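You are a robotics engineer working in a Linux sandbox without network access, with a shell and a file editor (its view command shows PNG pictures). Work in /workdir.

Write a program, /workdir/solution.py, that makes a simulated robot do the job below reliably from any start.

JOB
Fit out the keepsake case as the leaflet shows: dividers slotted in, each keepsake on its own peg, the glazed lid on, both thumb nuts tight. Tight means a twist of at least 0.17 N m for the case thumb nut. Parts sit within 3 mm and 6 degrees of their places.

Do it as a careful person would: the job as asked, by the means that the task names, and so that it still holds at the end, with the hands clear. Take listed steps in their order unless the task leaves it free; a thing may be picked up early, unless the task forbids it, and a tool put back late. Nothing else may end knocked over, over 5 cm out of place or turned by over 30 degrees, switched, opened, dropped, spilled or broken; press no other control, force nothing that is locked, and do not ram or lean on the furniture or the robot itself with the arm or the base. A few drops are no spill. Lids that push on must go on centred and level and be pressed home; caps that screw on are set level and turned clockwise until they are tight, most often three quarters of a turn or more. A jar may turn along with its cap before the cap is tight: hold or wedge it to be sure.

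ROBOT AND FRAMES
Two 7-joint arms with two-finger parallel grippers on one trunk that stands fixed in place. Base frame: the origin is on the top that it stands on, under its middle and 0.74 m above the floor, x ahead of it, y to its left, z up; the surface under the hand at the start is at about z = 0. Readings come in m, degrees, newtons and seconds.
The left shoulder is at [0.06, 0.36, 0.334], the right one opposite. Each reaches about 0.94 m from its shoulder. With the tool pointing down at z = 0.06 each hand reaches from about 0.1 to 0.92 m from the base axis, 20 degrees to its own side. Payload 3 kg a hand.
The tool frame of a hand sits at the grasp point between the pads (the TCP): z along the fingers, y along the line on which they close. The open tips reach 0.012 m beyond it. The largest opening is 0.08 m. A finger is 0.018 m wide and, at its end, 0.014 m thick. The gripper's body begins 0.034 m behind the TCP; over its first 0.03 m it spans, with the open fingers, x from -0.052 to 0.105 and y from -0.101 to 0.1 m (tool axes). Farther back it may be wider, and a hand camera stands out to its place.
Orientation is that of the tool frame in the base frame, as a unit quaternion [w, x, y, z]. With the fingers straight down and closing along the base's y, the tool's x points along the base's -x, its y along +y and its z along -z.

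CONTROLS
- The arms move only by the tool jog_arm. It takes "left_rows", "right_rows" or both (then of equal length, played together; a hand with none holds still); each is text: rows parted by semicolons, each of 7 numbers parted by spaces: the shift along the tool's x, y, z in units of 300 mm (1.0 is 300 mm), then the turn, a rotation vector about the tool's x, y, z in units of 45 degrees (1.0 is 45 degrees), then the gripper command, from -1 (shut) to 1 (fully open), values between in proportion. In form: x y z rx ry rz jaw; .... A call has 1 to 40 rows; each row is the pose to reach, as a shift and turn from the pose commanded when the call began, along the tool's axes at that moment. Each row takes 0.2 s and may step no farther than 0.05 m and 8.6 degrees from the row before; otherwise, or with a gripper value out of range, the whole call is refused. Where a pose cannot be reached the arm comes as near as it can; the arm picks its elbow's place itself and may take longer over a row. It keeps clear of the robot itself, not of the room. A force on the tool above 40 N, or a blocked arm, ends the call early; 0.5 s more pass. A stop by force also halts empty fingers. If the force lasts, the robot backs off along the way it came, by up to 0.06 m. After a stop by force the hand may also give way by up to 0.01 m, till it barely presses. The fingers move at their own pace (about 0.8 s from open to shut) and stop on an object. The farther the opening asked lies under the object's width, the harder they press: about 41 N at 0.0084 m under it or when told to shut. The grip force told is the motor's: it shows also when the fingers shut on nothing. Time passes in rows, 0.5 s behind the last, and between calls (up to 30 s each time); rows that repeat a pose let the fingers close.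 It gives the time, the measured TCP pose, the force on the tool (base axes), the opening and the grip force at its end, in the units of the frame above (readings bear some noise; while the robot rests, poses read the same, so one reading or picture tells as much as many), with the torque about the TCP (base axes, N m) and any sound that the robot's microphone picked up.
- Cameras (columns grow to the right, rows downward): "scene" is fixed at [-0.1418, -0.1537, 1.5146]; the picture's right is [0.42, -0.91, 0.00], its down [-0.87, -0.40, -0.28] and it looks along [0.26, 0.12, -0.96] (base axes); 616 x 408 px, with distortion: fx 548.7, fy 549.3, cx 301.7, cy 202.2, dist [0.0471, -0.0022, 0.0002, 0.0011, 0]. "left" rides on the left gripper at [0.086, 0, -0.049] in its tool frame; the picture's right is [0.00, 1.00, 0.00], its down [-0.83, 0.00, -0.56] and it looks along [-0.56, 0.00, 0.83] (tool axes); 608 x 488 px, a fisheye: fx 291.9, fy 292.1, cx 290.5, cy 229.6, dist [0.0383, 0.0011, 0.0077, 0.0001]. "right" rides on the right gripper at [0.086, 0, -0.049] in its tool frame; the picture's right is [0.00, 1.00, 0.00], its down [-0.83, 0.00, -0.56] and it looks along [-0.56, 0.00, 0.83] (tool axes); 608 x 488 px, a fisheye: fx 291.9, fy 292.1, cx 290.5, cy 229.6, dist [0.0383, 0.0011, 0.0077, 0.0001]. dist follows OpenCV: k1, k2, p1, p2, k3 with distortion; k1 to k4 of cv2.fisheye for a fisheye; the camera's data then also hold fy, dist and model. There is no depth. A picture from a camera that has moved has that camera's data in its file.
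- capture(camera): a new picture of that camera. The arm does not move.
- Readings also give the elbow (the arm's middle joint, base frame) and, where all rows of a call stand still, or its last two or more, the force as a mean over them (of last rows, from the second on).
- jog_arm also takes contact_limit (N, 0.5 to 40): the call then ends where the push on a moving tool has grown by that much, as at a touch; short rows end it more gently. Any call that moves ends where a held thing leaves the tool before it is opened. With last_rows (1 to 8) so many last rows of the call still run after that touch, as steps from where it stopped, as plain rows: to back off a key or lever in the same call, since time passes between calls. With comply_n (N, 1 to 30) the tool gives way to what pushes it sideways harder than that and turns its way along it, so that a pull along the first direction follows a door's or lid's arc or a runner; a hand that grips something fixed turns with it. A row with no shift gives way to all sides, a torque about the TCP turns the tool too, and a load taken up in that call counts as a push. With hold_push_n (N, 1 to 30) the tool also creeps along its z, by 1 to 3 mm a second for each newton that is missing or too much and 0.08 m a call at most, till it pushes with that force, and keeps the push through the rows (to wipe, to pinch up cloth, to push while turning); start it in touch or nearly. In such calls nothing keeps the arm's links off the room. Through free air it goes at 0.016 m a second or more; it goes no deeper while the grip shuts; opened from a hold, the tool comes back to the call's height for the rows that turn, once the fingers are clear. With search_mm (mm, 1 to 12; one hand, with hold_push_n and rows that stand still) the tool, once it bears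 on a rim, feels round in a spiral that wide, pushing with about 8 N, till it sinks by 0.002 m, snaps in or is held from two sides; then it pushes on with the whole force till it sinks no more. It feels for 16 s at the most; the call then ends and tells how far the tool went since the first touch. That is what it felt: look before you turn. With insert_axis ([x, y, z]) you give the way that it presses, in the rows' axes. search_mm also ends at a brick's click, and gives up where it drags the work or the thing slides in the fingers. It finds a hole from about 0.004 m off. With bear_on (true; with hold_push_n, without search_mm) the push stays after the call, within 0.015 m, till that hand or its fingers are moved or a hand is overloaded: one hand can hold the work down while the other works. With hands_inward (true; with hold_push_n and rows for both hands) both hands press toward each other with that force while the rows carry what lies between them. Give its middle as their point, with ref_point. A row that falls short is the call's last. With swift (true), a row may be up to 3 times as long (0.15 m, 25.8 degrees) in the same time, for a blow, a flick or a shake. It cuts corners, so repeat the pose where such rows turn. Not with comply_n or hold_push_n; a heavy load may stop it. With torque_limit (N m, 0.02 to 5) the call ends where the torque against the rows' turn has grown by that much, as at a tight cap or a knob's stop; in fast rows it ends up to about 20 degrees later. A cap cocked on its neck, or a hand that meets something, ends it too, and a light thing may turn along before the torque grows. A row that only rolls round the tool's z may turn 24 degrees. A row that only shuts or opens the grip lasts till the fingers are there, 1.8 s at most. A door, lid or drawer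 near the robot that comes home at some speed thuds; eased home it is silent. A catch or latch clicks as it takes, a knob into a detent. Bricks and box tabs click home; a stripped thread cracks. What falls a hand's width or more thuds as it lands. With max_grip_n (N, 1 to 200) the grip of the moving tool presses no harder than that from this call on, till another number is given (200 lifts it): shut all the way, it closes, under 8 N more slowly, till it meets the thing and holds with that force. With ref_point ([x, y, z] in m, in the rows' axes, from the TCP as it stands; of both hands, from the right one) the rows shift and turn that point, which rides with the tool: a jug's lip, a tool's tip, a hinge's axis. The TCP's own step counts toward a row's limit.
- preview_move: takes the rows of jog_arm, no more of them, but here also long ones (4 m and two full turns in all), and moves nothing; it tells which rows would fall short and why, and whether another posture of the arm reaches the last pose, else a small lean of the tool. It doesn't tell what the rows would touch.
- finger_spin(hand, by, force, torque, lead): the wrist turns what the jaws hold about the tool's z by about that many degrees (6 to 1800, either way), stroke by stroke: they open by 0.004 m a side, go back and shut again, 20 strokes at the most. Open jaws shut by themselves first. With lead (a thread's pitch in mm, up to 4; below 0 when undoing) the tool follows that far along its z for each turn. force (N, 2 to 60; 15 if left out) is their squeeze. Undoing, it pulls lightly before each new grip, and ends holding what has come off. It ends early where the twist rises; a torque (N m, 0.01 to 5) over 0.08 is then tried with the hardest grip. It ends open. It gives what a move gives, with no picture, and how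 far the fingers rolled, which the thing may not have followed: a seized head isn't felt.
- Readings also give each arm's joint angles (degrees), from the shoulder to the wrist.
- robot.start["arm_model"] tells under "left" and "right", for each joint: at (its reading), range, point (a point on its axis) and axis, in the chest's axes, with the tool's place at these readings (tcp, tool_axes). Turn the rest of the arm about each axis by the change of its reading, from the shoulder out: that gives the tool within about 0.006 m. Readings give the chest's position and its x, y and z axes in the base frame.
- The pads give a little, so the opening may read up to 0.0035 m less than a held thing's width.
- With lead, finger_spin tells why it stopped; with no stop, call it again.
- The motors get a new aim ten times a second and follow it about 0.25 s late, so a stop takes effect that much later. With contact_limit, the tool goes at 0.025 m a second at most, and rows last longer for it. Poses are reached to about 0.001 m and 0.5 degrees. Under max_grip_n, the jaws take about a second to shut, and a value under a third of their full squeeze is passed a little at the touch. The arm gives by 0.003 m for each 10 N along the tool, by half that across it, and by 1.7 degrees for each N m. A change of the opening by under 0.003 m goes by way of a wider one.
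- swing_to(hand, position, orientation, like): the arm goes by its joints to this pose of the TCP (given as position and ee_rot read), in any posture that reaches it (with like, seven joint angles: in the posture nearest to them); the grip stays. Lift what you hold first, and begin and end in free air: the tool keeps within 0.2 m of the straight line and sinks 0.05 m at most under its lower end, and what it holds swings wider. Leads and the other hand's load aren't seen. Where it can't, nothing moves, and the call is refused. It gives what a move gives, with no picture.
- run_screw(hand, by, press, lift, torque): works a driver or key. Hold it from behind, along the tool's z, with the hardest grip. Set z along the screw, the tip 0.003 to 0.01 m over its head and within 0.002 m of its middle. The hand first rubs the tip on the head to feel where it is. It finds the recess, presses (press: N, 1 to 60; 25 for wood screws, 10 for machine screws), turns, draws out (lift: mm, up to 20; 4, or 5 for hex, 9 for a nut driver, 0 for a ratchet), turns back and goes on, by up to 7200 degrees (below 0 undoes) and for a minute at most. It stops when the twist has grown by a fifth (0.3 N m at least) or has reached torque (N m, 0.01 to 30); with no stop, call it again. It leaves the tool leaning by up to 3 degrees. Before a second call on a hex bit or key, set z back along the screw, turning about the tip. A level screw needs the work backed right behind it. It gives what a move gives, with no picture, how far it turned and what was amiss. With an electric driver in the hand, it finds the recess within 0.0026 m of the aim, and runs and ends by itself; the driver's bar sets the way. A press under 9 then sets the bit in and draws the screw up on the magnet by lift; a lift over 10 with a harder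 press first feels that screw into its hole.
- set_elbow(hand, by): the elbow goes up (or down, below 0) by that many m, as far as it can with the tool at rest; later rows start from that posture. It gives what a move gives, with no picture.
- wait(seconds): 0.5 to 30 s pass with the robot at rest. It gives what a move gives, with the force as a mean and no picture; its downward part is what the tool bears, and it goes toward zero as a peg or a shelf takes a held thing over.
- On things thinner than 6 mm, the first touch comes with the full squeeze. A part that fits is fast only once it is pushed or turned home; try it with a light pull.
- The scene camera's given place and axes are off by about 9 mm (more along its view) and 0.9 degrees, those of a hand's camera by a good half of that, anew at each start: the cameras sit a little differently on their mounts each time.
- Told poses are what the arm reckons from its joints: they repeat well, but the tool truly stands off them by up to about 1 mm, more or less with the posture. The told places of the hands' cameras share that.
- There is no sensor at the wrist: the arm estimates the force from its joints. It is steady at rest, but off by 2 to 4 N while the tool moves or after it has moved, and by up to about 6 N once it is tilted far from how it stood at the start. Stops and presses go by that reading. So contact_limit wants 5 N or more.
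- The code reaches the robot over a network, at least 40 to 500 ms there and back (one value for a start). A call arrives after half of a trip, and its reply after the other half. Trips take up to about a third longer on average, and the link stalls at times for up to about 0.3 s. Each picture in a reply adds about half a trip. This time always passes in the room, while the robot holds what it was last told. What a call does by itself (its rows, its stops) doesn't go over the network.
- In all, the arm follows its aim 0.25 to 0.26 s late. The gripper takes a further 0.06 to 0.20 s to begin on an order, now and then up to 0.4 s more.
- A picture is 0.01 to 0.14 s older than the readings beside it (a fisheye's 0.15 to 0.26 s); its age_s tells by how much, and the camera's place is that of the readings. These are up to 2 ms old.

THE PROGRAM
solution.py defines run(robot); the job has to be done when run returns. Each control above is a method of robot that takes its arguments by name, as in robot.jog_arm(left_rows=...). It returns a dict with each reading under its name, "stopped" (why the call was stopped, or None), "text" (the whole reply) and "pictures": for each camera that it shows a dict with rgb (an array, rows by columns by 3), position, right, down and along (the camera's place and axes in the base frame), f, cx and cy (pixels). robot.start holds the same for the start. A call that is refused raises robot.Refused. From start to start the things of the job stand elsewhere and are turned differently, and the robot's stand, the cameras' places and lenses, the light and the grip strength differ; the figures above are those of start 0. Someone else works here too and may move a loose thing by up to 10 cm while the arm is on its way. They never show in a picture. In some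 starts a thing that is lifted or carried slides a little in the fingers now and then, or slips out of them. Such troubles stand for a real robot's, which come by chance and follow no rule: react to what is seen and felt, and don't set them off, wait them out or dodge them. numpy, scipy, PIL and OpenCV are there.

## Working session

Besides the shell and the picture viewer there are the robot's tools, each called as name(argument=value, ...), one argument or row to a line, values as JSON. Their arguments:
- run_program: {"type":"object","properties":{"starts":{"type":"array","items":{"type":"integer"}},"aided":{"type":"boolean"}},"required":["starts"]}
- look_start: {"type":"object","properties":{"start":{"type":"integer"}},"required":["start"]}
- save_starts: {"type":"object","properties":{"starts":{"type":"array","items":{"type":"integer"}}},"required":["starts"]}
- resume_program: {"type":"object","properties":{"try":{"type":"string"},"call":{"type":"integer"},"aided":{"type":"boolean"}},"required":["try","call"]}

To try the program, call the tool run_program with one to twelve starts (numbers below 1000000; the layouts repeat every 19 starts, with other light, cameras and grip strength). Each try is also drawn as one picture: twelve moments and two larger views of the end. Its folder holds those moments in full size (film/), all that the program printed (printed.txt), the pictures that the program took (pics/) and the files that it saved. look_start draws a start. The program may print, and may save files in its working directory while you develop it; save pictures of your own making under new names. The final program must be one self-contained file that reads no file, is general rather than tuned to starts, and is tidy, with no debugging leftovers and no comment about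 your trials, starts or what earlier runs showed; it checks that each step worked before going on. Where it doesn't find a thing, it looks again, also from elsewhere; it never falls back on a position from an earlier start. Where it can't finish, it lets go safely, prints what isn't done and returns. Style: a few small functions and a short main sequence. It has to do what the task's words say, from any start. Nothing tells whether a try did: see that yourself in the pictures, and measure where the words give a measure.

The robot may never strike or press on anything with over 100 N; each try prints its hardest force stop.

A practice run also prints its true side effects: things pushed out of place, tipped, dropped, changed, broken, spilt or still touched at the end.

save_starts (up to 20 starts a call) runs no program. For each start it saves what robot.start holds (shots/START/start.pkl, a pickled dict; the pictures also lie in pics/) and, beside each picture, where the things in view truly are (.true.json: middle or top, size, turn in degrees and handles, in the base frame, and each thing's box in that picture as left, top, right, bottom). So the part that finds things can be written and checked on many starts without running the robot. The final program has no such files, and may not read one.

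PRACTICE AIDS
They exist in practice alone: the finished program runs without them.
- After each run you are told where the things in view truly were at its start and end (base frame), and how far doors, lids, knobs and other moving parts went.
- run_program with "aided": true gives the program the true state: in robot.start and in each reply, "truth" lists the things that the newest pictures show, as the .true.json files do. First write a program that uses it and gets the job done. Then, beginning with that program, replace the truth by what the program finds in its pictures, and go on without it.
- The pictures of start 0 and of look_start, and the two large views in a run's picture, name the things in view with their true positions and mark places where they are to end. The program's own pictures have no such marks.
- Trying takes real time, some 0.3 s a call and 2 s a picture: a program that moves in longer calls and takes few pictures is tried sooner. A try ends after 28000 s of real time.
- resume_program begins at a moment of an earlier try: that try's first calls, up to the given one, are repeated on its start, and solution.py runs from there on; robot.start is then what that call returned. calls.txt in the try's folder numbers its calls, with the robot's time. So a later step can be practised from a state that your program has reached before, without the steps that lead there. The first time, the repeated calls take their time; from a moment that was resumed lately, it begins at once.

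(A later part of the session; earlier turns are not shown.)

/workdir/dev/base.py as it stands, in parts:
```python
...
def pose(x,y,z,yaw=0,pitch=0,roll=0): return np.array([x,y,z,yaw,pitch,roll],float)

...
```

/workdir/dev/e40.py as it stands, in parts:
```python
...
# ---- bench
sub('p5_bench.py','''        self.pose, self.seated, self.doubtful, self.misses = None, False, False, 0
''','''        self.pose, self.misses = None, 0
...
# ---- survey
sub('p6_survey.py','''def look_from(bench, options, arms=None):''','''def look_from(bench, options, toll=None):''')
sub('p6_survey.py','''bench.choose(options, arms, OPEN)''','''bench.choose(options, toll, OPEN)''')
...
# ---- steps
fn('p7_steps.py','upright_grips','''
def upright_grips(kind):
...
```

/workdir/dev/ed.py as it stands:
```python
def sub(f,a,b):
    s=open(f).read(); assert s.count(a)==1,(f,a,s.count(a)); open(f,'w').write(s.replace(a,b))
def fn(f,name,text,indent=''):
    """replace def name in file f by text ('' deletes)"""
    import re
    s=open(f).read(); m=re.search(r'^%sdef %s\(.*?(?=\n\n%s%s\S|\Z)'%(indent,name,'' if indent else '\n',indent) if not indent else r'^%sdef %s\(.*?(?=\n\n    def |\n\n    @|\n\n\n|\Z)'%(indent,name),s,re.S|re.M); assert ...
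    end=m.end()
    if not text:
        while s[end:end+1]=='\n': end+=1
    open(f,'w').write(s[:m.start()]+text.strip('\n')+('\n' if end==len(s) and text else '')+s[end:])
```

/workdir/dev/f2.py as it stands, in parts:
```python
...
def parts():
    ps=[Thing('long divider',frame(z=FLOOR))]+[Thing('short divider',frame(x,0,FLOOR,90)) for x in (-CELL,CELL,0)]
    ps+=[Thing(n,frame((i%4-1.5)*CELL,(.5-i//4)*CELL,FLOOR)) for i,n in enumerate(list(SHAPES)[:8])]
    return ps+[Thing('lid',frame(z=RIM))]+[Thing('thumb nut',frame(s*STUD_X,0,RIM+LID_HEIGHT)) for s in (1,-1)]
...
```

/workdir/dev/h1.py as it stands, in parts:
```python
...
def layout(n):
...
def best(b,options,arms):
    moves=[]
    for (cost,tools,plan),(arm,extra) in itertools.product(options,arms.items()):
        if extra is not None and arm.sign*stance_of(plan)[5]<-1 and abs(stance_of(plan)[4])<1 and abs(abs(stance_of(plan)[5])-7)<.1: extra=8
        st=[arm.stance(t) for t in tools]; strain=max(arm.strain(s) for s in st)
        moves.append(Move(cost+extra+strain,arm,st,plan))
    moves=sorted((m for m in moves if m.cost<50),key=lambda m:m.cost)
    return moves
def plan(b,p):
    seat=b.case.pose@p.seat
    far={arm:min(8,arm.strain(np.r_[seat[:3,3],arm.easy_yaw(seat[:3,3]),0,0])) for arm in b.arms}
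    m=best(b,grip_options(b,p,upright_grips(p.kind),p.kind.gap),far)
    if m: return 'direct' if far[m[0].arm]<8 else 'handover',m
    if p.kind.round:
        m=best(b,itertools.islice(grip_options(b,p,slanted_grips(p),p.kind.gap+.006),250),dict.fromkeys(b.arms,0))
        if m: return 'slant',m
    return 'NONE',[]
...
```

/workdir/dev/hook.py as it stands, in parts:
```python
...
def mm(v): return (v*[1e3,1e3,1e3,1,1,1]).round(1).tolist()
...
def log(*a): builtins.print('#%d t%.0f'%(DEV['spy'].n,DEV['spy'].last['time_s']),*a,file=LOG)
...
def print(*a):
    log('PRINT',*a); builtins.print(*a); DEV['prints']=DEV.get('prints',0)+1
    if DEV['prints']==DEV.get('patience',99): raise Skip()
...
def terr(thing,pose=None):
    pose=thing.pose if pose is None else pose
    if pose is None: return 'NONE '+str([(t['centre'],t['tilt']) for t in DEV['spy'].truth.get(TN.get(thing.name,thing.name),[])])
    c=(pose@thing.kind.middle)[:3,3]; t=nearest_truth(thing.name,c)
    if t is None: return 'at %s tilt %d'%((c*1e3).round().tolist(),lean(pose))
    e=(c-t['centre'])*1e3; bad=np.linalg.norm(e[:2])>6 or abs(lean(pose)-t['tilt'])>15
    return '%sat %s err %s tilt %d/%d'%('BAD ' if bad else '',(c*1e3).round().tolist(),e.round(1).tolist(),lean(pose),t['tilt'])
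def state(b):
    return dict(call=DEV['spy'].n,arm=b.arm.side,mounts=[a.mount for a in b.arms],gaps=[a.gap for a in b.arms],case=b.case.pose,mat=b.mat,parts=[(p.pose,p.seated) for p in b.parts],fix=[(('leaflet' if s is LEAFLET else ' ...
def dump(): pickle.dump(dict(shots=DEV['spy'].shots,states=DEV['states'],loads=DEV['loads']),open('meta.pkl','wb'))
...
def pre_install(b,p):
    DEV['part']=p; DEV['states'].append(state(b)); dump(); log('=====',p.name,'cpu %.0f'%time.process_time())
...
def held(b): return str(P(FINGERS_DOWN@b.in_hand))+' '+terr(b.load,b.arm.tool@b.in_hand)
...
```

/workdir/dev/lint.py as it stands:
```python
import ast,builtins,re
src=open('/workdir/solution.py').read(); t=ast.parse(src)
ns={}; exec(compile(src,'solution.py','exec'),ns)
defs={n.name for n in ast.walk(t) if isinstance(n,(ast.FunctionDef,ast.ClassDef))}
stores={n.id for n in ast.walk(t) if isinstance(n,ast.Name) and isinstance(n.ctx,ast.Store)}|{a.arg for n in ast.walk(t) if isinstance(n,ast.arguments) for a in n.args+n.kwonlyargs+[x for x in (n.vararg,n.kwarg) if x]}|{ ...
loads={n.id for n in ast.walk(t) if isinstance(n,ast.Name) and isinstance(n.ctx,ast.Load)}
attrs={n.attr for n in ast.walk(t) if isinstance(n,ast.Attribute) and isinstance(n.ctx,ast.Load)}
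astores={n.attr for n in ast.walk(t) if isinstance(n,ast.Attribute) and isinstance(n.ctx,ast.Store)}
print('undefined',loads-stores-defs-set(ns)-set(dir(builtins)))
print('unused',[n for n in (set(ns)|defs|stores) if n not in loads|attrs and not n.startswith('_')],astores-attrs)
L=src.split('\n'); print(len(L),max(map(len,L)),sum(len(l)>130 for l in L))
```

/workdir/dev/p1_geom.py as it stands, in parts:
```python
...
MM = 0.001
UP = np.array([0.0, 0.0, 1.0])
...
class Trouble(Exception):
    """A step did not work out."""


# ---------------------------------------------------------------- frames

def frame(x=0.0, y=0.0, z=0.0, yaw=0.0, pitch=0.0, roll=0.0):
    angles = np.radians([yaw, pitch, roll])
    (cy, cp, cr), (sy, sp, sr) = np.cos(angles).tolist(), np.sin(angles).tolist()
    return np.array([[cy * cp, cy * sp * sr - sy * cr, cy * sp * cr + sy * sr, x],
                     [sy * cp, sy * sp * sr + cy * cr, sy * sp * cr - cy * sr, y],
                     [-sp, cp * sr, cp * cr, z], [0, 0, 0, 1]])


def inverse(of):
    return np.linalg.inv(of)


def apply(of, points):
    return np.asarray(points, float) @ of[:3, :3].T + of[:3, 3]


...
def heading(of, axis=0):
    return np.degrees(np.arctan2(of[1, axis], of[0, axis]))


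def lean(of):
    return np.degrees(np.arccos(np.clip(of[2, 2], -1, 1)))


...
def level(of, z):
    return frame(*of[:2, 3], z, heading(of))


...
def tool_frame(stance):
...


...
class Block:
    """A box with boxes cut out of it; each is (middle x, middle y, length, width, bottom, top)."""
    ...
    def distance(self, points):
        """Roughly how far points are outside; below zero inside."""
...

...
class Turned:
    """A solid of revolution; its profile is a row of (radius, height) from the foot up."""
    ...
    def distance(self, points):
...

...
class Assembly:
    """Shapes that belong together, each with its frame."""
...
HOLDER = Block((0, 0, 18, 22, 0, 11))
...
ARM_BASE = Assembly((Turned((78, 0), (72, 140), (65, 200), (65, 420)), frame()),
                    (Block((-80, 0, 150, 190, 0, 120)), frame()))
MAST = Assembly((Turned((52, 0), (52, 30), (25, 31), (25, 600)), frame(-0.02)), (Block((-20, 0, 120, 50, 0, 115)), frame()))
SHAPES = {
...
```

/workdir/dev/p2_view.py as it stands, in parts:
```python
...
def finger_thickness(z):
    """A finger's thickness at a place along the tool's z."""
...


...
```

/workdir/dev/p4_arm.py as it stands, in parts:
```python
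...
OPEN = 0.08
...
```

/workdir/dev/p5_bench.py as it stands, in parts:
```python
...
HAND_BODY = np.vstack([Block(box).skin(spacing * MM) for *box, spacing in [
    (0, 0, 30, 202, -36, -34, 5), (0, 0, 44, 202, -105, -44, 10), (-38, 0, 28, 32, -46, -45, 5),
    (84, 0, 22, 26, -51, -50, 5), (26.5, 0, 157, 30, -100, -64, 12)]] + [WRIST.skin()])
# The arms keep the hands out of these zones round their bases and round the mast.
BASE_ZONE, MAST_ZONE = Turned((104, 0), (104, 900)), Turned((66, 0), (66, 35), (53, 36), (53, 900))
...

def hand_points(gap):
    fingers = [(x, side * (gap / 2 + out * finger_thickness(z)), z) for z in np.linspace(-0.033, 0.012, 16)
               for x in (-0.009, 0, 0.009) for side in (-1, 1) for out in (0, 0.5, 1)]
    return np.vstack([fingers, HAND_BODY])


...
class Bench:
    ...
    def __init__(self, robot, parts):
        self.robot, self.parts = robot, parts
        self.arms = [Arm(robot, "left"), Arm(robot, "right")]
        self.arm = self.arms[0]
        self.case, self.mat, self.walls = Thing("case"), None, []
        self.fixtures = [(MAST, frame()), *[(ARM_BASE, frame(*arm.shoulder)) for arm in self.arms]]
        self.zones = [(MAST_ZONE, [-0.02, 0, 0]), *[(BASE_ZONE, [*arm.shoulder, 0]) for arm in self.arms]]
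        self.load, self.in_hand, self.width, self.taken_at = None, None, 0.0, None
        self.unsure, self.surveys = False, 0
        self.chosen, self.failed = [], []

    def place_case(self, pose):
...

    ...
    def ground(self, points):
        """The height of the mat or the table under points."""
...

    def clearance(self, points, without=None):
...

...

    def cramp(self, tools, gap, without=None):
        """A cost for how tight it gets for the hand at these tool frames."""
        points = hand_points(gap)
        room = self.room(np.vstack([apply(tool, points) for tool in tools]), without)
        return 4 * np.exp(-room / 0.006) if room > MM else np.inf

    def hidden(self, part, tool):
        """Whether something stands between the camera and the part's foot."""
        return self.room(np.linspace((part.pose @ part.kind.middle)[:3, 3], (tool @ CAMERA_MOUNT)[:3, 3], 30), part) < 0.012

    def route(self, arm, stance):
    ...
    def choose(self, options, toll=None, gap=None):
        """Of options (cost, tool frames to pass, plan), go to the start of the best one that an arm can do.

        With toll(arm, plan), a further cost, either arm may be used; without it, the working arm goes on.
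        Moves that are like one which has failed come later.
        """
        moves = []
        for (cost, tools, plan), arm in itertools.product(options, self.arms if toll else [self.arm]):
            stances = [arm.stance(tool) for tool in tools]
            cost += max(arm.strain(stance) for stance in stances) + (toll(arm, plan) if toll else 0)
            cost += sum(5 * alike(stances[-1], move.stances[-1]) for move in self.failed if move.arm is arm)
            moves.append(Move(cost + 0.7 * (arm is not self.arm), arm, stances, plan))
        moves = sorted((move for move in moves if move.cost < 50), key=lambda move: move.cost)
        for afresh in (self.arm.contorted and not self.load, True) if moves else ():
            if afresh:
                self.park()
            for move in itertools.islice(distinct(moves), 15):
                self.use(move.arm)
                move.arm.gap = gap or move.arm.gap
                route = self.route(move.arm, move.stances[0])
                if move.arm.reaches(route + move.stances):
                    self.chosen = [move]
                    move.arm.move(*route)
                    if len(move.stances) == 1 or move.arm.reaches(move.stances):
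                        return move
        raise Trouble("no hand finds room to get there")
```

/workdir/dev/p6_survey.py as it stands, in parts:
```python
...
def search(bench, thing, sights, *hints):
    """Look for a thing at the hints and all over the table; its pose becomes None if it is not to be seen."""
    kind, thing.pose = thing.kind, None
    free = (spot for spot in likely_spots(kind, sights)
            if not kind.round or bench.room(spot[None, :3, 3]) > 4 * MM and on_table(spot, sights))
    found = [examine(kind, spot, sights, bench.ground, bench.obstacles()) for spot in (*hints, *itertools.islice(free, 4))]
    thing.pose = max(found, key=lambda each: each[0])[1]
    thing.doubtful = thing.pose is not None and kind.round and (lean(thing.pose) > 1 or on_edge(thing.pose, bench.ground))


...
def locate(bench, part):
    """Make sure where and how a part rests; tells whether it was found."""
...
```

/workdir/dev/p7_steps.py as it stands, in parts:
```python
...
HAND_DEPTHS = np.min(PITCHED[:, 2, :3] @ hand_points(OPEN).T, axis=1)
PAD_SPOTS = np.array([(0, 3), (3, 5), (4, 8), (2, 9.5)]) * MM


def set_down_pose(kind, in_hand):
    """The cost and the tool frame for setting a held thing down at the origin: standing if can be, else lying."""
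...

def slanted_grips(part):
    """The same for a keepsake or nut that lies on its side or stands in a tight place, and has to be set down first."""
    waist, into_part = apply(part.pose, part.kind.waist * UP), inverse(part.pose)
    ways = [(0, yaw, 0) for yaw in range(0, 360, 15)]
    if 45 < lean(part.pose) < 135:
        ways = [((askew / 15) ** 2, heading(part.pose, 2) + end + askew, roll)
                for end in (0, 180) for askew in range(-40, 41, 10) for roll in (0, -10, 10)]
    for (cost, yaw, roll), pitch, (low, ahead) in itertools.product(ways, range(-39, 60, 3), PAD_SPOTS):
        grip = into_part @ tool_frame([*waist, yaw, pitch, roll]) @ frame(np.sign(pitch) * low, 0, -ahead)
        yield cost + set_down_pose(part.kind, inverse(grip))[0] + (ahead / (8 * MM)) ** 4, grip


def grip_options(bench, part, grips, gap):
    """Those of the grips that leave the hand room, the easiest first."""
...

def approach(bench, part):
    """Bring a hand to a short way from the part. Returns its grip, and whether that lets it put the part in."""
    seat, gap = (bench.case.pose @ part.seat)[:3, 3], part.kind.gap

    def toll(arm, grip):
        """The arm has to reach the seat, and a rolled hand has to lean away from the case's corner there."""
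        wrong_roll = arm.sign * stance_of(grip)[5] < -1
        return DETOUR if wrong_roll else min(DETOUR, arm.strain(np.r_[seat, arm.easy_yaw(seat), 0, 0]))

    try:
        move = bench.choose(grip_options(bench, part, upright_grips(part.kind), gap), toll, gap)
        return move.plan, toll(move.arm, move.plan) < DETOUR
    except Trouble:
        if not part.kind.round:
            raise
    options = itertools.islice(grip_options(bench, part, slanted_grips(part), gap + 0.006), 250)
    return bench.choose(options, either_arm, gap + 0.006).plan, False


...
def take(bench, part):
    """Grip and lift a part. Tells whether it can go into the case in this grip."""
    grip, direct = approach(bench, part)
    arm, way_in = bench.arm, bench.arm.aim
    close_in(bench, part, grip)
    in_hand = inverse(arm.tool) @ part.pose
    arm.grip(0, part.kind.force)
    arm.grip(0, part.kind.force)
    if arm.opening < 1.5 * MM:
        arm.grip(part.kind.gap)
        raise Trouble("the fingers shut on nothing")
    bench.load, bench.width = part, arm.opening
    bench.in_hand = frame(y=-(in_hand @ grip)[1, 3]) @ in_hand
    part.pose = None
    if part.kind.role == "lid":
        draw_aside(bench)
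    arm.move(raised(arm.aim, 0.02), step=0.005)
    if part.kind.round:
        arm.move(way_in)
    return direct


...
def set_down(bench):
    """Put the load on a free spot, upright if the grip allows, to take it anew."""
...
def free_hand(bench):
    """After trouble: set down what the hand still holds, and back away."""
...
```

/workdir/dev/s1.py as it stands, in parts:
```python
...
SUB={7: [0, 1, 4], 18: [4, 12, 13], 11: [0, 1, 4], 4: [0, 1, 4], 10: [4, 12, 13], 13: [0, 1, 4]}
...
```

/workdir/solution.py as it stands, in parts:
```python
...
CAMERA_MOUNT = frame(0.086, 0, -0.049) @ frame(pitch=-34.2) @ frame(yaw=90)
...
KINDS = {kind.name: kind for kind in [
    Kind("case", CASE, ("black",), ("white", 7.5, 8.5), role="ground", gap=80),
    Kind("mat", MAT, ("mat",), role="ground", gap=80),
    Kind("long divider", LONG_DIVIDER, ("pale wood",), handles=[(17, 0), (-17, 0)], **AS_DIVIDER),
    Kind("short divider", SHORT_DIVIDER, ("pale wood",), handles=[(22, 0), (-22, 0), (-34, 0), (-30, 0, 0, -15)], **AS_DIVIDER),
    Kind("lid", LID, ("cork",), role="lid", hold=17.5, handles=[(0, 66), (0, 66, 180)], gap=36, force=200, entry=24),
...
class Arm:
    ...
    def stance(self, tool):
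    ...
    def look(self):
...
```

View /tmp/a.png

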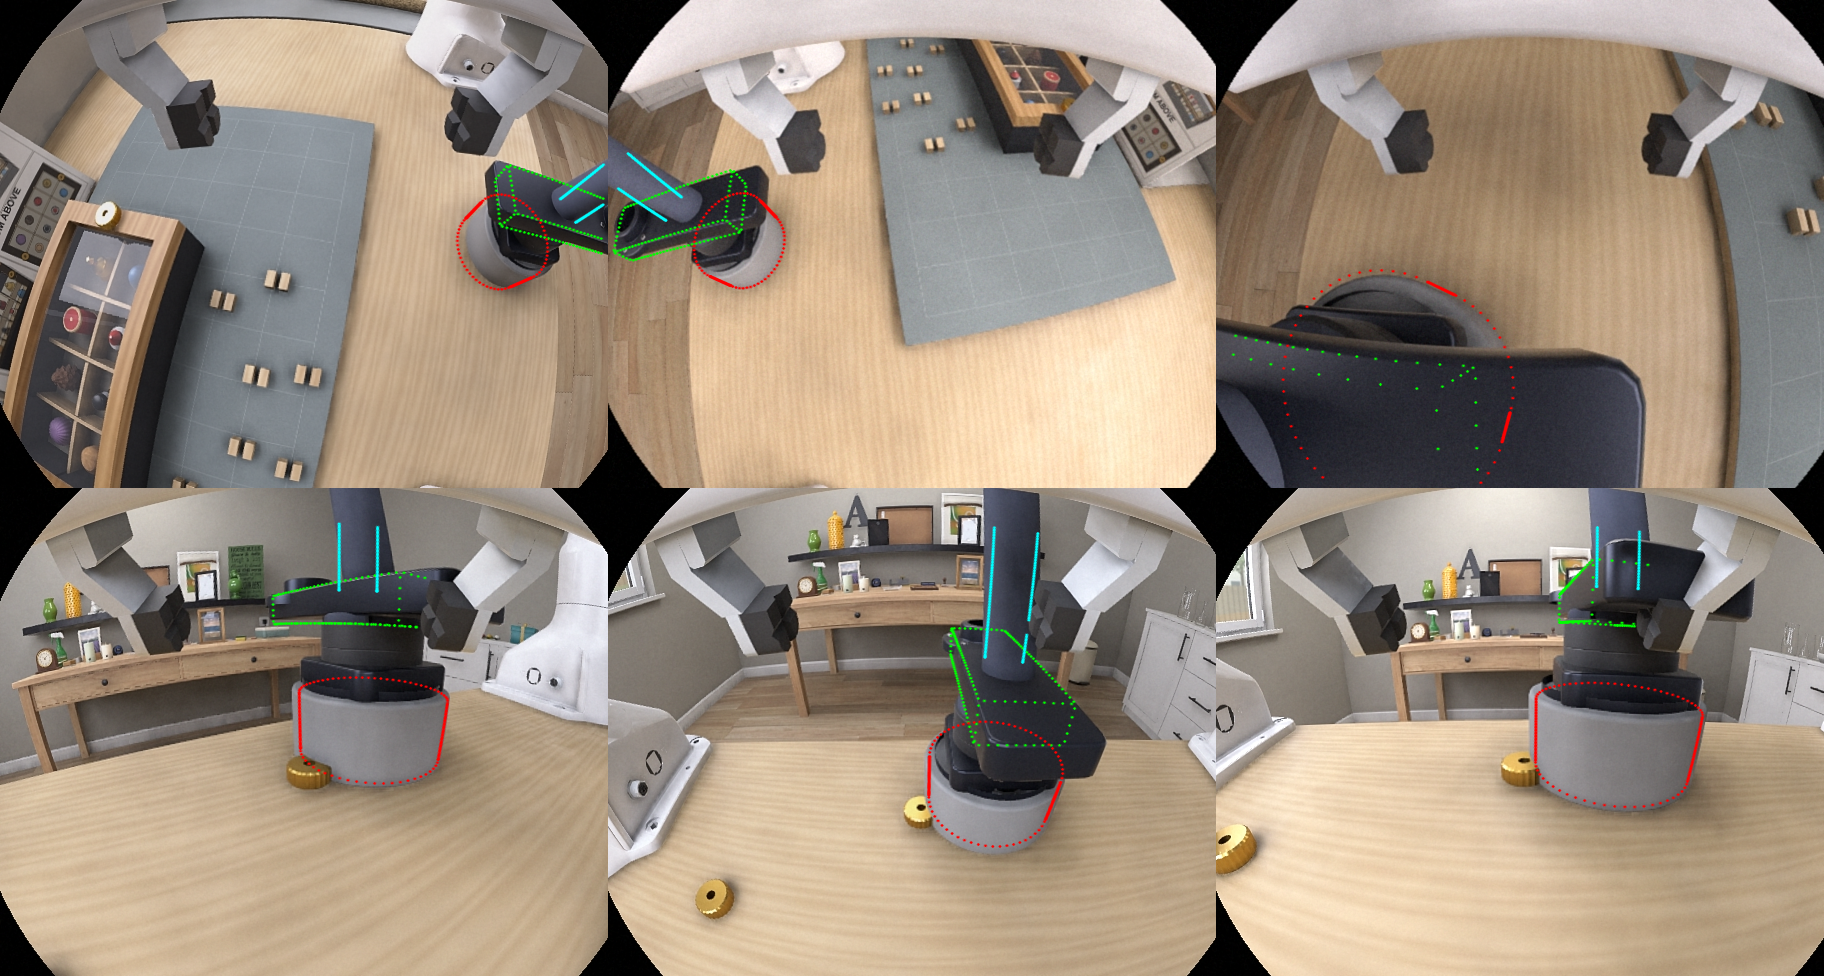

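```bash
cd /workdir/dev
export OMP_NUM_THREADS=1 OPENBLAS_NUM_THREADS=1
python - <<'E'
from ed import *
sub('p1_geom.py','''MAST = Assembly((Turned((52, 0), (52, 30), (25, 31), (25, 600)), frame(-0.02)), (Block((-20, 0, 120, 50, 0, 115)), frame()))''',
'''MAST = [(Turned((50, 0), (50, 43), (42, 44), (42, 87)), frame()), (Block((-12, 0, 180, 56, 87, 112)), frame()),
        (Turned((25, 112), (25, 600)), frame(-0.02))]''')
sub('p1_geom.py','''    """A step did not work out."""
''','''    """A step did not work out."""


class NoRoom(Trouble):
    """No hand can get to where it is wanted."""
''')
sub('p5_bench.py','[(MAST, frame()), *[(ARM_BASE, frame(*arm.shoulder)) for arm in self.arms]]','MAST + [(ARM_BASE, frame(*arm.shoulder)) for arm in self.arms]')
sub('p5_bench.py','# The arms keep the hands out of these zones round their bases and round the mast.','# The arms keep the hands, all but the fingers, out of these zones round their bases and round the mast.')
fn('p5_bench.py','hand_points','''
def finger_points(gap):
    return np.array([(x, side * (gap / 2 + out * finger_thickness(z)), z) for z in np.linspace(-0.033, 0.012, 16)
                     for x in (-0.009, 0, 0.009) for side in (-1, 1) for out in (0, 0.5, 1)])


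def hand_points(gap):
    return np.vstack([finger_points(gap), HAND_BODY])
''')
fn('p5_bench.py','room','''
    def room(self, points, without=None, zoned=True):
        """How far points stay from all that stands about; below zero if they touch it or the ground."""
        if np.any(points[:, 2] < self.ground(points) + 0.4 * MM):
            return -1.0
        outside = min(zone.distance(points - middle).min() for zone, middle in self.zones) if zoned else np.inf
        return outside if outside < 0 else min(4 * outside, self.clearance(points, without).min())
''','    ')
fn('p5_bench.py','cramp','''
    def cramp(self, tools, gap, without=None):
        """A cost for how tight it gets for the hand at these tool frames."""
        room = np.inf
        for points, zoned in ((HAND_BODY, True), (finger_points(gap), False)):
            room = min(room, self.room(np.vstack([apply(tool, points) for tool in tools]), without, zoned))
            if room <= MM:
                return np.inf
        return 4 * np.exp(-room / 0.006)
''','    ')
sub('p5_bench.py','raise Trouble("no hand finds room to get there")','raise NoRoom("no hand finds room to get there")')
fn('p7_steps.py','slanted_grips','''
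def slanted_grips(part, gap):
    """The same for a keepsake or nut that lies on its side or stands in a tight place, and has to be set down first.

    Fully open, the hand stays to one side of it, and one finger sweeps it out of its nook as they shut.
    """
    waist, into_part = apply(part.pose, part.kind.waist * UP), inverse(part.pose)
    asides = np.array([-0.5, 0.5]) * (OPEN - part.kind.gap) if gap == OPEN else [0]
    ways = [(0, yaw, 0) for yaw in range(0, 360, 15)]
    if 45 < lean(part.pose) < 135:
        ways = [((askew / 15) ** 2, heading(part.pose, 2) + end + askew, roll)
                for end in (0, 180) for askew in range(-40, 41, 10) for roll in (0, -10, 10)]
    for (cost, yaw, roll), pitch, (low, ahead) in itertools.product(ways, range(-39, 60, 3), PAD_SPOTS):
        grip = into_part @ tool_frame([*waist, yaw, pitch, roll]) @ frame(np.sign(pitch) * low, 0, -ahead)
        cost += set_down_pose(part.kind, inverse(grip))[0] + (ahead / (8 * MM)) ** 4
        yield from ((cost, grip @ frame(y=aside)) for aside in asides)
''')
E
python - <<'E'
from ed import *
sub('h1.py','''        m=best(b,itertools.islice(grip_options(b,p,slanted_grips(p),p.kind.gap+.006),250),dict.fromkeys(b.arms,0))
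        if m: return 'slant',m''','''      for how,gap in (('slant',p.kind.gap+.006),('sweep',OPEN)):
        m=best(b,itertools.islice(grip_options(b,p,slanted_grips(p,gap),gap),250),dict.fromkeys(b.arms,0))
        if m: return how,m''')
E
cat > h4.py <<'E'
"""h4.py PART : feasibility map round a base and the mast"""
from h1 import *
b=layout(0); i=int(sys.argv[1]); p=b.parts[i]
for q in b.parts:
    if q is not p: q.seated=True
b.fixtures=[f for f in b.fixtures if f[0] is not HOLDER]; b.place_case(b.case.pose); b.mat=frame(.37,0)
for name,c,rs,azs in (('base',(.06,.36),(92,98,104,110,116,122,128),(-105,-80,-55,-25,0,30,60)),('mast',(0,0),(56,64,72,80,90,100),(0,25,50,75,100))):
  for az in azs:
    out=[]
    for r in rs:
        p.pose=frame(*c)@frame(yaw=az)@frame(r*MM); p.pose=level(p.pose,0); t0=time.time()
        if b.clearance(apply(p.pose,p.kind.skin),p).min()<-.008: out.append('%d:in'%r); continue
        how,m=plan(b,p)
        out.append('%d:%s%s'%(r,how[:2],'(%d,%d %.0f)'%(*m[0].stances[1][3:5],m[0].cost) if m else ''))
        if how in('direct','handover','slant'): break
    print(p.name,name,az,*out,'%.0fs'%(time.time()-t0),flush=True)
E
(timeout 400 python h4.py 13 > /tmp/h4a.txt 2>&1 &  timeout 400 python h1.py 1 13 17 6 15 3 7 18 > /tmp/h4b.txt 2>&1; wait); cat /tmp/h4a.txt /tmp/h4b.txt
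```

```text
thumb nut base -105 92:in 98:in 104:NO 110:NO 116:NO 122:NO 128:sl(105,-36 6) 3s
thumb nut base -80 92:NO 98:NO 104:NO 110:sw(-45,50 10) 116:sw(120,-36 4) 122:sl(105,-36 3) 3s
thumb nut base -55 92:NO 98:NO 104:NO 110:sw(-15,50 8) 116:sw(-15,47 7) 122:sl(105,-36 5) 3s
thumb nut base -25 92:NO 98:NO 104:NO 110:NO 116:NO 122:sw(180,-30 5) 128:sl(165,-30 7) 2s
thumb nut base 0 92:NO 98:NO 104:NO 110:NO 116:sw(180,-36 10) 122:sw(150,-27 5) 128:sl(180,-30 6) 2s
thumb nut base 30 92:NO 98:NO 104:NO 110:NO 116:sl(-149,-36 14) 2s
thumb nut base 60 92:NO 98:NO 104:NO 110:NO 116:sl(-120,-36 14) 1s
thumb nut mast 0 56:NO 64:NO 72:NO 80:sw(-225,-33 6) 90:sl(-179,-30 6) 4s
thumb nut mast 25 56:NO 64:sw(210,-36 5) 72:sw(195,-30 4) 80:sl(239,-36 7) 4s
thumb nut mast 50 56:NO 64:sl(225,-33 5) 3s
thumb nut mast 75 56:NO 64:sw(224,-36 7) 72:sl(224,-27 7) 3s
thumb nut mast 100 56:NO 64:NO 72:NO 80:sl(135,47 5) 3s
1 short divider [242. 295.] tilt 0 direct 2 5.2 right [242. 261.  35.  90.  -0.   0.]  zone 7.8 0.0s
1 pine cone [ 256. -145.] tilt 103 slant 222 10.0 left [ 256. -166.   18.  -80.   54.   -0.] tilt after 14 zone 35.4 5.0s
1 table bell [601. -55.] tilt 0 slant 228 1.2 right [600. -56.  18.  60. -21.   0.] tilt after 0 zone 379.1 10.7s
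1 chess pawn [58. 69.] tilt 0 slant 269 2.2 right [ 59.  70.  33. 225. -30.   0.] tilt after 0 zone 26.4 6.2s
13 pine cone [59. 61.] tilt 0 slant 236 3.0 right [ 61.  61.  22. 195. -33.   0.] tilt after 0 zone 14.0 6.0s
13 thumb nut [103. 249.] tilt 0 slant 2 4.2 right [104. 245.  16. 105. -36.   0.] tilt after 0 zone 2.7 2.7s
missing 17 thumb nut
17 short divider [242. 295.] tilt 0 direct 2 5.2 right [242. 261.  35.  90.  -0.   0.]  zone 7.8 0.0s
17 pine cone [ 78. -54.] tilt 0 slant 348 2.2 left [  79.  -54.   22. -180.  -27.    0.] tilt after 0 zone 22.9 6.3s
17 toy lighthouse [531. -88.] tilt 92 slant 456 12.1 right [558. -88.  17.  10. -18.  -0.] tilt after 89 zone 329.4 9.4s
6 short divider [242. 295.] tilt 0 direct 2 5.1 right [242. 261.  35.  90.  -0.   0.]  zone 7.8 0.0s
6 urchin shell [114. 152.] tilt 0 direct 37 3.1 right [113. 151.  21. 117.  -0.  -7.]  zone 37.7 0.5s
6 chess pawn [580. -30.] tilt 0 slant 274 2.0 right [580. -30.  36.  75. -30.   0.] tilt after 0 zone 363.9 10.9s
6 painted egg [ 74. -38.] tilt 0 slant 64 6.1 left [ 75. -40.  22. -60.  57.   0.] tilt after 0 zone 8.5 4.7s
6 thumb nut [111. 243.] tilt 0 slant 26 2.6 right [111. 242.  16. 105. -33.   0.] tilt after 0 zone 4.2 2.8s
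15 pine cone [ 204. -299.] tilt 103 slant 136 17.5 left [ 207. -315.   22. -110.  -30.  -10.] tilt after 91 zone 4.0 7.1s
15 thread reel [ 132. -249.] tilt 0 slant 275 1.3 left [ 133. -248.   37. -120.  -30.    0.] tilt after 0 zone 7.1 5.3s
15 chess pawn [ 52. -80.] tilt 0 slant 235 1.9 left [  53.  -81.   33. -225.  -24.    0.] tilt after 0 zone 26.5 5.2s
15 lid [264. 410.] tilt 0 direct 2 3.1 left [320. 445.  27. -58.  -0.   0.]  zone 66.2 0.0s
3 chess pawn [ 175. -278.] tilt 0 slant 344 1.0 left [ 176. -277.   33. -150.  -21.    0.] tilt after 0 zone 5.3 5.7s
3 painted egg [120.  31.] tilt 0 direct 2 5.0 left [120.  31.  26. -18.  -0.   0.]  zone 7.7 0.1s
7 short divider [242. 295.] tilt 0 direct 2 5.2 right [242. 261.  35.  90.  -0.   0.]  zone 7.8 0.0s
7 thread reel [143. -27.] tilt 90 slant 499 11.4 left [ 119.  -27.   16. -180.  -18.    0.] tilt after 90 zone 51.0 8.0s
7 painted egg [152. 250.] tilt 0 slant 146 2.1 right [151. 251.  23. 150. -21.   0.] tilt after 0 zone 2.6 4.7s
7 thumb nut [ 90. 213.] tilt 0 slant 145 1.9 right [ 90. 215.  16. 105. -15.   0.] tilt after 0 zone 5.4 4.7s
18 chess pawn [108. -40.] tilt 0 slant 358 2.0 right [110. -40.  33. 165. -33.   0.] tilt after 0 zone 56.2 5.6s
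```

```bash
cd /workdir/dev; export OMP_NUM_THREADS=1 OPENBLAS_NUM_THREADS=1
python - <<'E'
from ed import *
fn('p7_steps.py','slanted_grips','''
def slanted_grips(part, spots=PAD_SPOTS, yaw_step=15):
    """The same for a keepsake or nut that lies on its side or stands in a tight place, and has to be set down first."""
    waist, into_part = apply(part.pose, part.kind.waist * UP), inverse(part.pose)
    ways = [(0, yaw, 0) for yaw in range(0, 360, yaw_step)]
    if 45 < lean(part.pose) < 135:
        ways = [((askew / 15) ** 2, heading(part.pose, 2) + end + askew, roll)
                for end in (0, 180) for askew in range(-40, 41, 10) for roll in (0, -10, 10)]
    for (cost, yaw, roll), pitch, (low, ahead) in itertools.product(ways, range(-39, 60, 3), spots):
        grip = into_part @ tool_frame([*waist, yaw, pitch, roll]) @ frame(np.sign(pitch) * low, 0, -ahead)
        yield cost + set_down_pose(part.kind, inverse(grip))[0] + (ahead / (8 * MM)) ** 4, grip


def sweeping_grips(part):
    """The same with the open hand off to one side, so that a fingertip sweeps the part out of its nook as they shut."""
    for (cost, grip), side in itertools.product(slanted_grips(part, TIP_SPOTS, 4), (-1, 1)):
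        yield cost, grip @ frame(y=side * (OPEN - part.kind.gap) / 2)
''')
sub('p7_steps.py','''PAD_SPOTS = np.array([(0, 3), (3, 5), (4, 8), (2, 9.5)]) * MM
''','''PAD_SPOTS = np.array([(0, 3), (3, 5), (4, 8), (2, 9.5)]) * MM  # how far down and ahead of the TCP the pads meet a thing
TIP_SPOTS = np.array([(-4, 9), (0, 10), (4, 8), (6, 10)]) * MM
''')
sub('h1.py','''for how,gap in (('slant',p.kind.gap+.006),('sweep',OPEN)):
        m=best(b,itertools.islice(grip_options(b,p,slanted_grips(p,gap),gap),250)''','''for how,gap,g in (('slant',p.kind.gap+.006,slanted_grips),('sweep',OPEN,sweeping_grips)):
        m=best(b,itertools.islice(grip_options(b,p,g(p),gap),250)''')
sub('h4.py',"(92,98,104,110,116,122,128),(-105,-80,-55,-25,0,30,60)","(92,98,104,110,116,122),(-80,-55,-25,0,30)")
sub('h4.py',"(56,64,72,80,90,100),(0,25,50,75,100)","(55,60,66,72,80),(0,25,50,75,100)")
sub('h4.py',"if how in('direct','handover','slant'): break","if m: break")
E
(timeout 500 python h4.py 13 > /tmp/h4a.txt 2>&1 &  timeout 500 python h4.py 5 > /tmp/h4b.txt 2>&1; wait); cat /tmp/h4a.txt /tmp/h4b.txt
```

```text
thumb nut base -80 92:NO 98:NO 104:NO 110:sw(-48,53 8) 23s
thumb nut base -55 92:NO 98:NO 104:NO 110:sw(-24,53 8) 21s
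thumb nut base -25 92:NO 98:NO 104:NO 110:NO 116:sw(188,-30 8) 20s
thumb nut base 0 92:NO 98:NO 104:NO 110:NO 116:sw(-12,53 7) 19s
thumb nut base 30 92:NO 98:NO 104:NO 110:sw(0,53 8) 17s
pine cone base -80 92:NO 98:NO 104:sw(132,-39 8) 24s
pine cone base -55 92:NO 98:NO 104:sw(91,-39 8) 24s
pine cone base -25 92:NO 98:NO 104:sw(-59,56 12) 21s
pine cone base 0 92:NO 98:NO 104:sw(-8,56 10) 19s
pine cone base 30 92:NO 98:NO 104:sw(8,56 9) 17s
pine cone mast 0 55:in 60:sl(0,56 10) 4s
pine cone mast 25 55:in 60:sl(30,56 9) 4s
pine cone mast 50 55:in 60:sl(45,56 9) 3s
pine cone mast 75 55:in 60:sw(47,53 7) 27s
pine cone mast 100 55:in 60:sw(292,-33 11) 25s
```

```bash
cd /workdir/dev; export OMP_NUM_THREADS=1 OPENBLAS_NUM_THREADS=1
python - <<'E'
from ed import *
sub('p7_steps.py','def slanted_grips(part, spots=PAD_SPOTS, yaw_step=15):','def slanted_grips(part):')
sub('p7_steps.py','range(0, 360, yaw_step)]','range(0, 360, 15)]')
sub('p7_steps.py','range(-39, 60, 3), spots):','range(-39, 60, 3), PAD_SPOTS):')
sub('p7_steps.py','slanted_grips(part, TIP_SPOTS, 4)','slanted_grips(part)')
sub('p7_steps.py','''TIP_SPOTS = np.array([(-4, 9), (0, 10), (4, 8), (6, 10)]) * MM
''','')
E
cd ../runs; for f in $(grep -l "left the tool" */log.txt); do echo "== $f"; grep -E -B3 -A4 "STOP.*left the tool" $f | grep -v preview | cut -c1-175; done | head -150
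```

```text
== 021_start0/log.txt
#662 t1011 goes_in MISS | 
#663 t1013 PRINT urchin shell: it does not go in
#668 t1024 jog_arm STOP stopped in row 21 (left hand): the held thing left the tool; the commanded pose is now the measured one ['stopped in row 21 (left hand): the held thing
#668 t1024 set_down TROUBLE it slipped out of the fingers 
#668 t1024 PRINT The hand does not come free: it slipped out of the fingers
#672 t1035 lower left -2.6 lag [0.1, 0.1, -2.6, -0.1] F [0.7, -2.6, 1.4] | 
#675 t1039 set_down BAD at [260.0, -200.0, 16.0] err [-178.9, -410.9, -60.4] tilt 1/8 | 
== 025_start45/log.txt
#331 t640 approach right [400.1, -1.9, 42.3, 90.0, -0.0, -0.0] direct True | 
#340 t650 close_in at [400.0, -2.0, 25.0] err [-0.0, 0.4, 0.1] tilt 0/0 | 0.92/112 0.92/112 0.89/238 0.98/126 0.83/378 0.84/140
#343 t655 take width 24.8 in hand [0.6, 0.0, -33.2, -89.8, 0.1, 0.2] | 0.92/112 0.92/112 0.89/238 0.98/126 0.83/378 0.84/140
#345 t658 jog_arm STOP stopped in row 10 (right hand): the held thing left the tool; the commanded pose is now the measured one ['heard: thud', 'stopped in row 10 (right hand)
#345 t658 take_aim TROUBLE it slipped out of the fingers 
#345 t658 PRINT thread reel: it slipped out of the fingers
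#351 t665 TRUTH-CHANGE thread reel [0.4, -0.002, 0.025] -> [0.403, 0.012, 0.025] tilt 0
#381 t707 search thread reel at [404.0, 12.0, 26.0] err [1.1, 0.2, 1.0] tilt 0/0 | 0.85/605 93:0.67/634 84:0.58/670 178:0.89/606
== 029_start61/log.txt
#158 t265 approach right [235.0, 59.5, 34.0, 90.1, 0.0, 0.0] direct True | 
#167 t275 close_in at [235.0, 37.0, 21.0] err [-0.9, 0.4, -0.5] tilt 0/0 | 1.00/93 1.00/95 0.97/187 0.93/76 0.95/258 0.99/74
#170 t279 take width 3.2 in hand [-22.2, 0.0, -25.4, -179.8, 0.0, -0.2] | 1.00/93 1.00/95 0.97/187 0.93/76 0.95/258 0.99/74
#172 t281 jog_arm STOP stopped in row 7 (right hand): the held thing left the tool; the commanded pose is now the measured one ['stopped in row 7 (right hand): the held thing 
#172 t281 take_aim TROUBLE it slipped out of the fingers 
#172 t281 PRINT short divider: it slipped out of the fingers
#208 t328 search case at [400.0, 118.0, 34.0] err [-0.1, 0.8, -12.4] tilt 0/0 | 0.92/2103 0.65/2129
#208 t328 search short divider at [235.0, 37.0, 22.0] err [-0.5, 1.3, -0.3] tilt 0/0 | 0.85/604
== 029_start65/log.txt
#495 t816 look_closer BAD at [478.0, -238.0, 28.0] err [-1.9, -6.5, 6.8] tilt 0/103 doubtful False | 0.49/481 95:0.50/503 100:0.54/499 175:0.50/477 88:0.66/148 85:0.64/138
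#498 t820 approach right [478.1, -237.5, 34.3, 0.0, 0.0, -0.0] direct True | 
#507 t829 close_in BAD at [474.0, -240.0, 28.0] err [-6.2, -7.5, 8.0] tilt 0/103 | 0.65/125 0.66/125 0.60/273 0.48/148 0.48/431 0.50/157
#510 t834 jog_arm STOP stopped in row 4 (right hand): the held thing left the tool; the commanded pose is now the measured one ['stopped in row 4 (right hand): the held thing 
#510 t834 take TROUBLE it slipped out of the fingers 0.65/125 0.66/125 0.60/273 0.48/148 0.48/431 0.50/157
#510 t834 PRINT pine cone: it slipped out of the fingers
#516 t839 TRUTH-CHANGE pine cone [0.48, -0.232, 0.02] -> [0.481, -0.237, 0.021] tilt 103
#526 t859 tuck right [98, 22, -136, 128, 16, 69, -46] -> [34, -32, -58, 127, -28, 74, -11] | 
== 029_start72/log.txt
#247 t481 approach left [204.3, -315.2, 20.3, -118.6, -24.0, -0.0] direct False | 
#256 t493 close_in at [204.0, -316.0, 12.0] err [-0.5, 1.5, 0.7] tilt 101/103 | 102:0.77/141 102:0.78/143 101:0.68/267 101:0.61/102 101:0.61/365 101:0.38/97
#259 t499 take width 28.0 in hand [-14.6, -9.2, 1.5, -172.4, 52.7, 156.8] | 102:0.77/141 102:0.78/143 101:0.68/267 101:0.61/102 101:0.61/365 101:0.38/97
#261 t506 jog_arm STOP stopped in row 16 (left hand): the held thing left the tool; the commanded pose is now the measured one ['heard: thud', 'stopped in row 16 (left hand): 
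#261 t506 set_down TROUBLE it slipped out of the fingers 
#261 t506 PRINT pine cone: it slipped out of the fingers
#267 t519 TRUTH-CHANGE pine cone [0.204, -0.317, 0.011] -> [0.209, -0.185, 0.021] tilt 103
#269 t526 tuck left [96, 22, -135, 128, 17, 70, -47] -> [34, -32, -58, 127, -28, 74, -11] | 
== 032_start61/log.txt
#778 t1279 close_in at [287.0, 402.0, 16.0] err [-0.7, 0.5, -0.5] tilt 0/0 | 0.88/268 0.89/268 0.88/470 0.88/202 0.88/587 0.91/118
#781 t1284 draw_aside [31.0, 0.5, 5.7, 0.0, -0.1, -0.1] | 
#782 t1286 take width 15.7 in hand [-0.4, -66.0, -17.1, -0.1, -0.2, 0.0] | 0.88/268 0.89/268 0.88/470 0.88/202 0.88/587 0.91/118
#784 t1286 jog_arm STOP stopped in row 1 (right hand): the held thing left the tool; the commanded pose is now the measured one ['stopped in row 1 (right hand): the held thing
#784 t1286 take_aim TROUBLE it slipped out of the fingers 
#784 t1286 PRINT lid: it slipped out of the fingers
#794 t1314 TRUTH-CHANGE glazed case lid [0.288, 0.401, 0.017] -> [0.314, 0.401, 0.017] tilt 0
== 032_start64/log.txt
#1184 t2386 take width 23.7 in hand [0.7, 0.0, -15.5, 119.7, 0.0, -0.0] | 0.81/80 0.81/80 0.81/175 0.77/95 0.74/273 0.83/98
#1184 t2386 take_aim TROUBLE no hand finds room to get there 
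#1184 t2386 PRINT thumb nut: no hand finds room to get there
#1186 t2389 jog_arm STOP stopped in row 1 (left hand): the held thing left the tool; the commanded pose is now the measured one ['stopped in row 1 (left hand): the held thing 
#1186 t2389 PRINT The hand does not come free: it slipped out of the fingers
#1190 t2398 TRUTH-CHANGE case thumb nut [0.461, -0.018, 0.014] -> [0.452, -0.01, 0.014] tilt 0
#1191 t2401 END cpu 226 rss 265 MB
== 032_start70/log.txt
#344 t515 look_closer at [515.0, -114.0, 27.0] err [-0.2, -0.3, -0.4] tilt 0/0 doubtful False | 0.90/496 0.91/492 0.90/496 0.91/494
#347 t520 approach right [514.8, -114.3, 41.6, 90.0, 0.0, 0.0] direct True | 
#356 t530 close_in at [515.0, -114.0, 26.0] err [-0.2, -0.2, -0.6] tilt 0/0 | 1.00/127 1.00/127 0.97/285 0.94/158 0.93/468 0.87/183
#359 t536 jog_arm STOP stopped in row 4 (right hand): the held thing left the tool; the commanded pose is now the measured one ['stopped in row 4 (right hand): the held thing 
#359 t536 take TROUBLE it slipped out of the fingers 1.00/127 1.00/127 0.97/285 0.94/158 0.93/468 0.87/183
#359 t536 PRINT table bell: it slipped out of the fingers
#395 t580 search case at [406.0, 163.0, 34.0] err [0.4, 0.2, -12.2] tilt 0/0 | 0.91/2015
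#395 t580 search table bell at [513.0, -115.0, 27.0] err [-0.5, -1.3, 0.0] tilt 0/0 | 0.97/576 0.98/570
== 032_start87/log.txt
#367 t596 approach right [190.1, 110.5, 42.1, 135.0, 0.0, -0.0] direct True | 
#376 t605 close_in at [191.0, 112.0, 27.0] err [0.6, 1.5, -0.2] tilt 0/0 | 1.00/126 1.00/126 0.98/287 0.96/161 0.94/469 0.91/182
#380 t611 take width 7.8 in hand [0.1, 0.0, -32.2, -135.0, 0.1, 0.1] | 1.00/126 1.00/126 0.98/287 0.96/161 0.94/469 0.91/182
#382 t612 jog_arm STOP stopped in row 1 (right hand): the held thing left the tool; the commanded pose is now the measured one ['stopped in row 1 (right hand): the held thing 
#382 t612 take_aim TROUBLE it slipped out of the fingers 
#382 t612 PRINT table bell: it slipped out of the fingers
#388 t618 TRUTH-CHANGE table bell [0.19, 0.11, 0.027] -> [0.203, 0.116, 0.027] tilt 0
#418 t654 search case at [406.0, 213.0, 34.0] err [-0.5, 0.2, -12.3] tilt 0/0 | 0.87/1994
== 033_start61/log.txt
#281 t458 case [398.2, 121.5, 9.0, -88.9] [0.398, 0.12, 0.046]
#283 t464 lower left 1.2 lag [-0.3, -0.5, 1.2, -0.3] F [-0.5, 0.0, 0.2, -0.17, -0.14, -0.04] | 
#283 t464 PROBE roll 7 along 0 aside 0 left 1.2 lag [-0.3, -0.5] F [-0.5, 0.0, 0.2] [-0.17, -0.14, -0.04] stopped in row 15 (left hand): the force on the tool changed by as mu
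#286 t468 jog_arm STOP stopped in row 3 (left hand): the held thing left the tool; the commanded pose is now the measured one ['stopped in row 3 (left hand): the held thing le
#286 t468 Traceback (most recent call last):
  File "solution.py", line 1522, in run
    try: globals().get('main',_run)(robot)
         ~~~~~~~~~~~~~~~~~~~~~~~~~~^^^^^^^
== 033_start64/log.txt
#186 t373 approach left [589.9, -84.4, 21.4, -135.0, 0.0, 0.0] direct True | 
#195 t385 close_in at [589.0, -85.0, 10.0] err [-0.3, -1.4, -0.8] tilt 0/0 | 0.88/94 0.88/94 0.71/189 0.90/96 0.64/263 0.73/73
#199 t392 take width 28.2 in hand [-0.1, -0.0, -22.9, 135.0, -0.1, 0.3] | 0.88/94 0.88/94 0.71/189 0.90/96 0.64/263 0.73/73
#201 t400 jog_arm STOP stopped in row 33 (left hand): the held thing left the tool; the commanded pose is now the measured one ['heard: thud', 'stopped in row 33 (left hand): 
#201 t400 Traceback (most recent call last):
  File "solution.py", line 1522, in run
    try: globals().get('main',_run)(robot)
         ~~~~~~~~~~~~~~~~~~~~~~~~~~^^^^^^^
```

```bash
cd /workdir/dev; export OMP_NUM_THREADS=1 OPENBLAS_NUM_THREADS=1
python - <<'E'
from ed import *
sub('p7_steps.py','''    options = itertools.islice(grip_options(bench, part, slanted_grips(part), gap + 0.006), 250)
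    return bench.choose(options, either_arm, gap + 0.006).plan, False
''','''    with suppress(NoRoom):
        return any_grip(bench, part, slanted_grips(part), gap + 0.006), False
    return any_grip(bench, part, sweeping_grips(part), OPEN), False
''')
sub('p7_steps.py','''def approach(bench, part):''','''def any_grip(bench, part, grips, gap):
    """Bring either hand to the start of the best of the grips, and return that."""
    return bench.choose(itertools.islice(grip_options(bench, part, grips, gap), 250), either_arm, gap).plan


def approach(bench, part):''')
sub('p7_steps.py','''    bench.in_hand = frame(y=-(in_hand @ grip)[1, 3]) @ in_hand
''','''    pinched = frame(z=part.kind.waist) if part.kind.round else grip
    bench.in_hand = frame(y=-(in_hand @ pinched)[1, 3]) @ in_hand
''')
sub('p6_survey.py','bench.room(spot[None, :3, 3]) > 4 * MM','bench.clearance(spot[:3, 3]) > 4 * MM')
sub('p5_bench.py','''        return self.room(np.linspace((part.pose @ part.kind.middle)[:3, 3], (tool @ CAMERA_MOUNT)[:3, 3], 30), part) < 0.012''',
'''        line = np.linspace((part.pose @ part.kind.middle)[:3, 3], (tool @ CAMERA_MOUNT)[:3, 3], 30)
        return self.clearance(line, part).min() < 0.012''')
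sub('hook.py','b.fixtures[3:]','b.fixtures[5:]')
E
cat p[0-9]_*.py > ../solution.py; python lint.py
python - <<'E'
from devlib import *
for n,k in KINDS.items():
    if k.round:
        for h in k.handles: print(n,(inverse(h)@frame(z=k.waist))[1,3]*1e3)
E
python mksub.py s1.py 1300 6 6:11,13,14 13:5,13,14 1:9 17:5,13,14 15:9,6 18:9,13,14 0:4,5,6,7,13 2:8,9,10,11,13 4:13,14,4,11,9
cat >> s1.py <<'E'

_install2=install
def install(b,p):
    i=b.parts.index(p)
    if i not in DEV.get('subset',range(15)): return
    virtual=DEV['subset'] in (SUB[0],SUB[2],SUB[4])
    if not virtual and p.kind.role!='nut': return _install2(b,p)
    pre_install(b,p); DEV['prints']=-99
    for attempt in range(4):
        zones=list(b.zones)
        try:
            if not locate(b,p): return log('LOST')
            if virtual and attempt==0 and lean(p.pose)<1:
                for az,d in itertools.product((180,120,240,0),(.113 if p.kind.role=='nut' else .107,.117)):
                    b.zones=zones+[(BASE_ZONE,[*(p.pose[:2,3]+d*np.array([np.cos(np.radians(az)),np.sin(np.radians(az))])),0])]
                    if next(grip_options(b,p,sweeping_grips(p),OPEN),None): break
                log('VIRTUAL',az,d)
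                DEV['force']=True
            direct=take(b,p); b.zones=zones
            b.arm.look(); log('HELD',held(b))
            set_down(b); locate(b,p); log('RESULT',terr(p))
            if direct or lean(p.pose)<1 or virtual: return
        except Trouble as e:
            b.zones=zones; log('FAIL',e); p.doubtful=True; b.failed+=b.chosen; free_hand(b)
_approach=approach
def approach(b,p):
    if DEV.pop('force',0):
        g=any_grip(b,p,sweeping_grips(p),OPEN); log('SWEEP',b.arm.side,mm(b.arm.stance(p.pose@g))); return g,False
    return _approach(b,p)
E
./mk.sh s1.py; python -c "
for l in (6,13,1,17,15,18,0,2,4): print(l,[s for s in range(95,140) if s%19==l][0])"
```

```text
undefined set()
unused ['run'] set()
1453 130 0
urchin shell 0.14825645000536092
urchin shell -0.14825645000536092
pine cone 0.0
thread reel 0.0
table bell 0.0
bottle cork 0.0
chess pawn 0.0
toy lighthouse 0.0
painted egg 0.0
thumb nut 0.0
6 101
13 108
1 96
17 112
15 110
18 113
0 95
2 97
4 99
```

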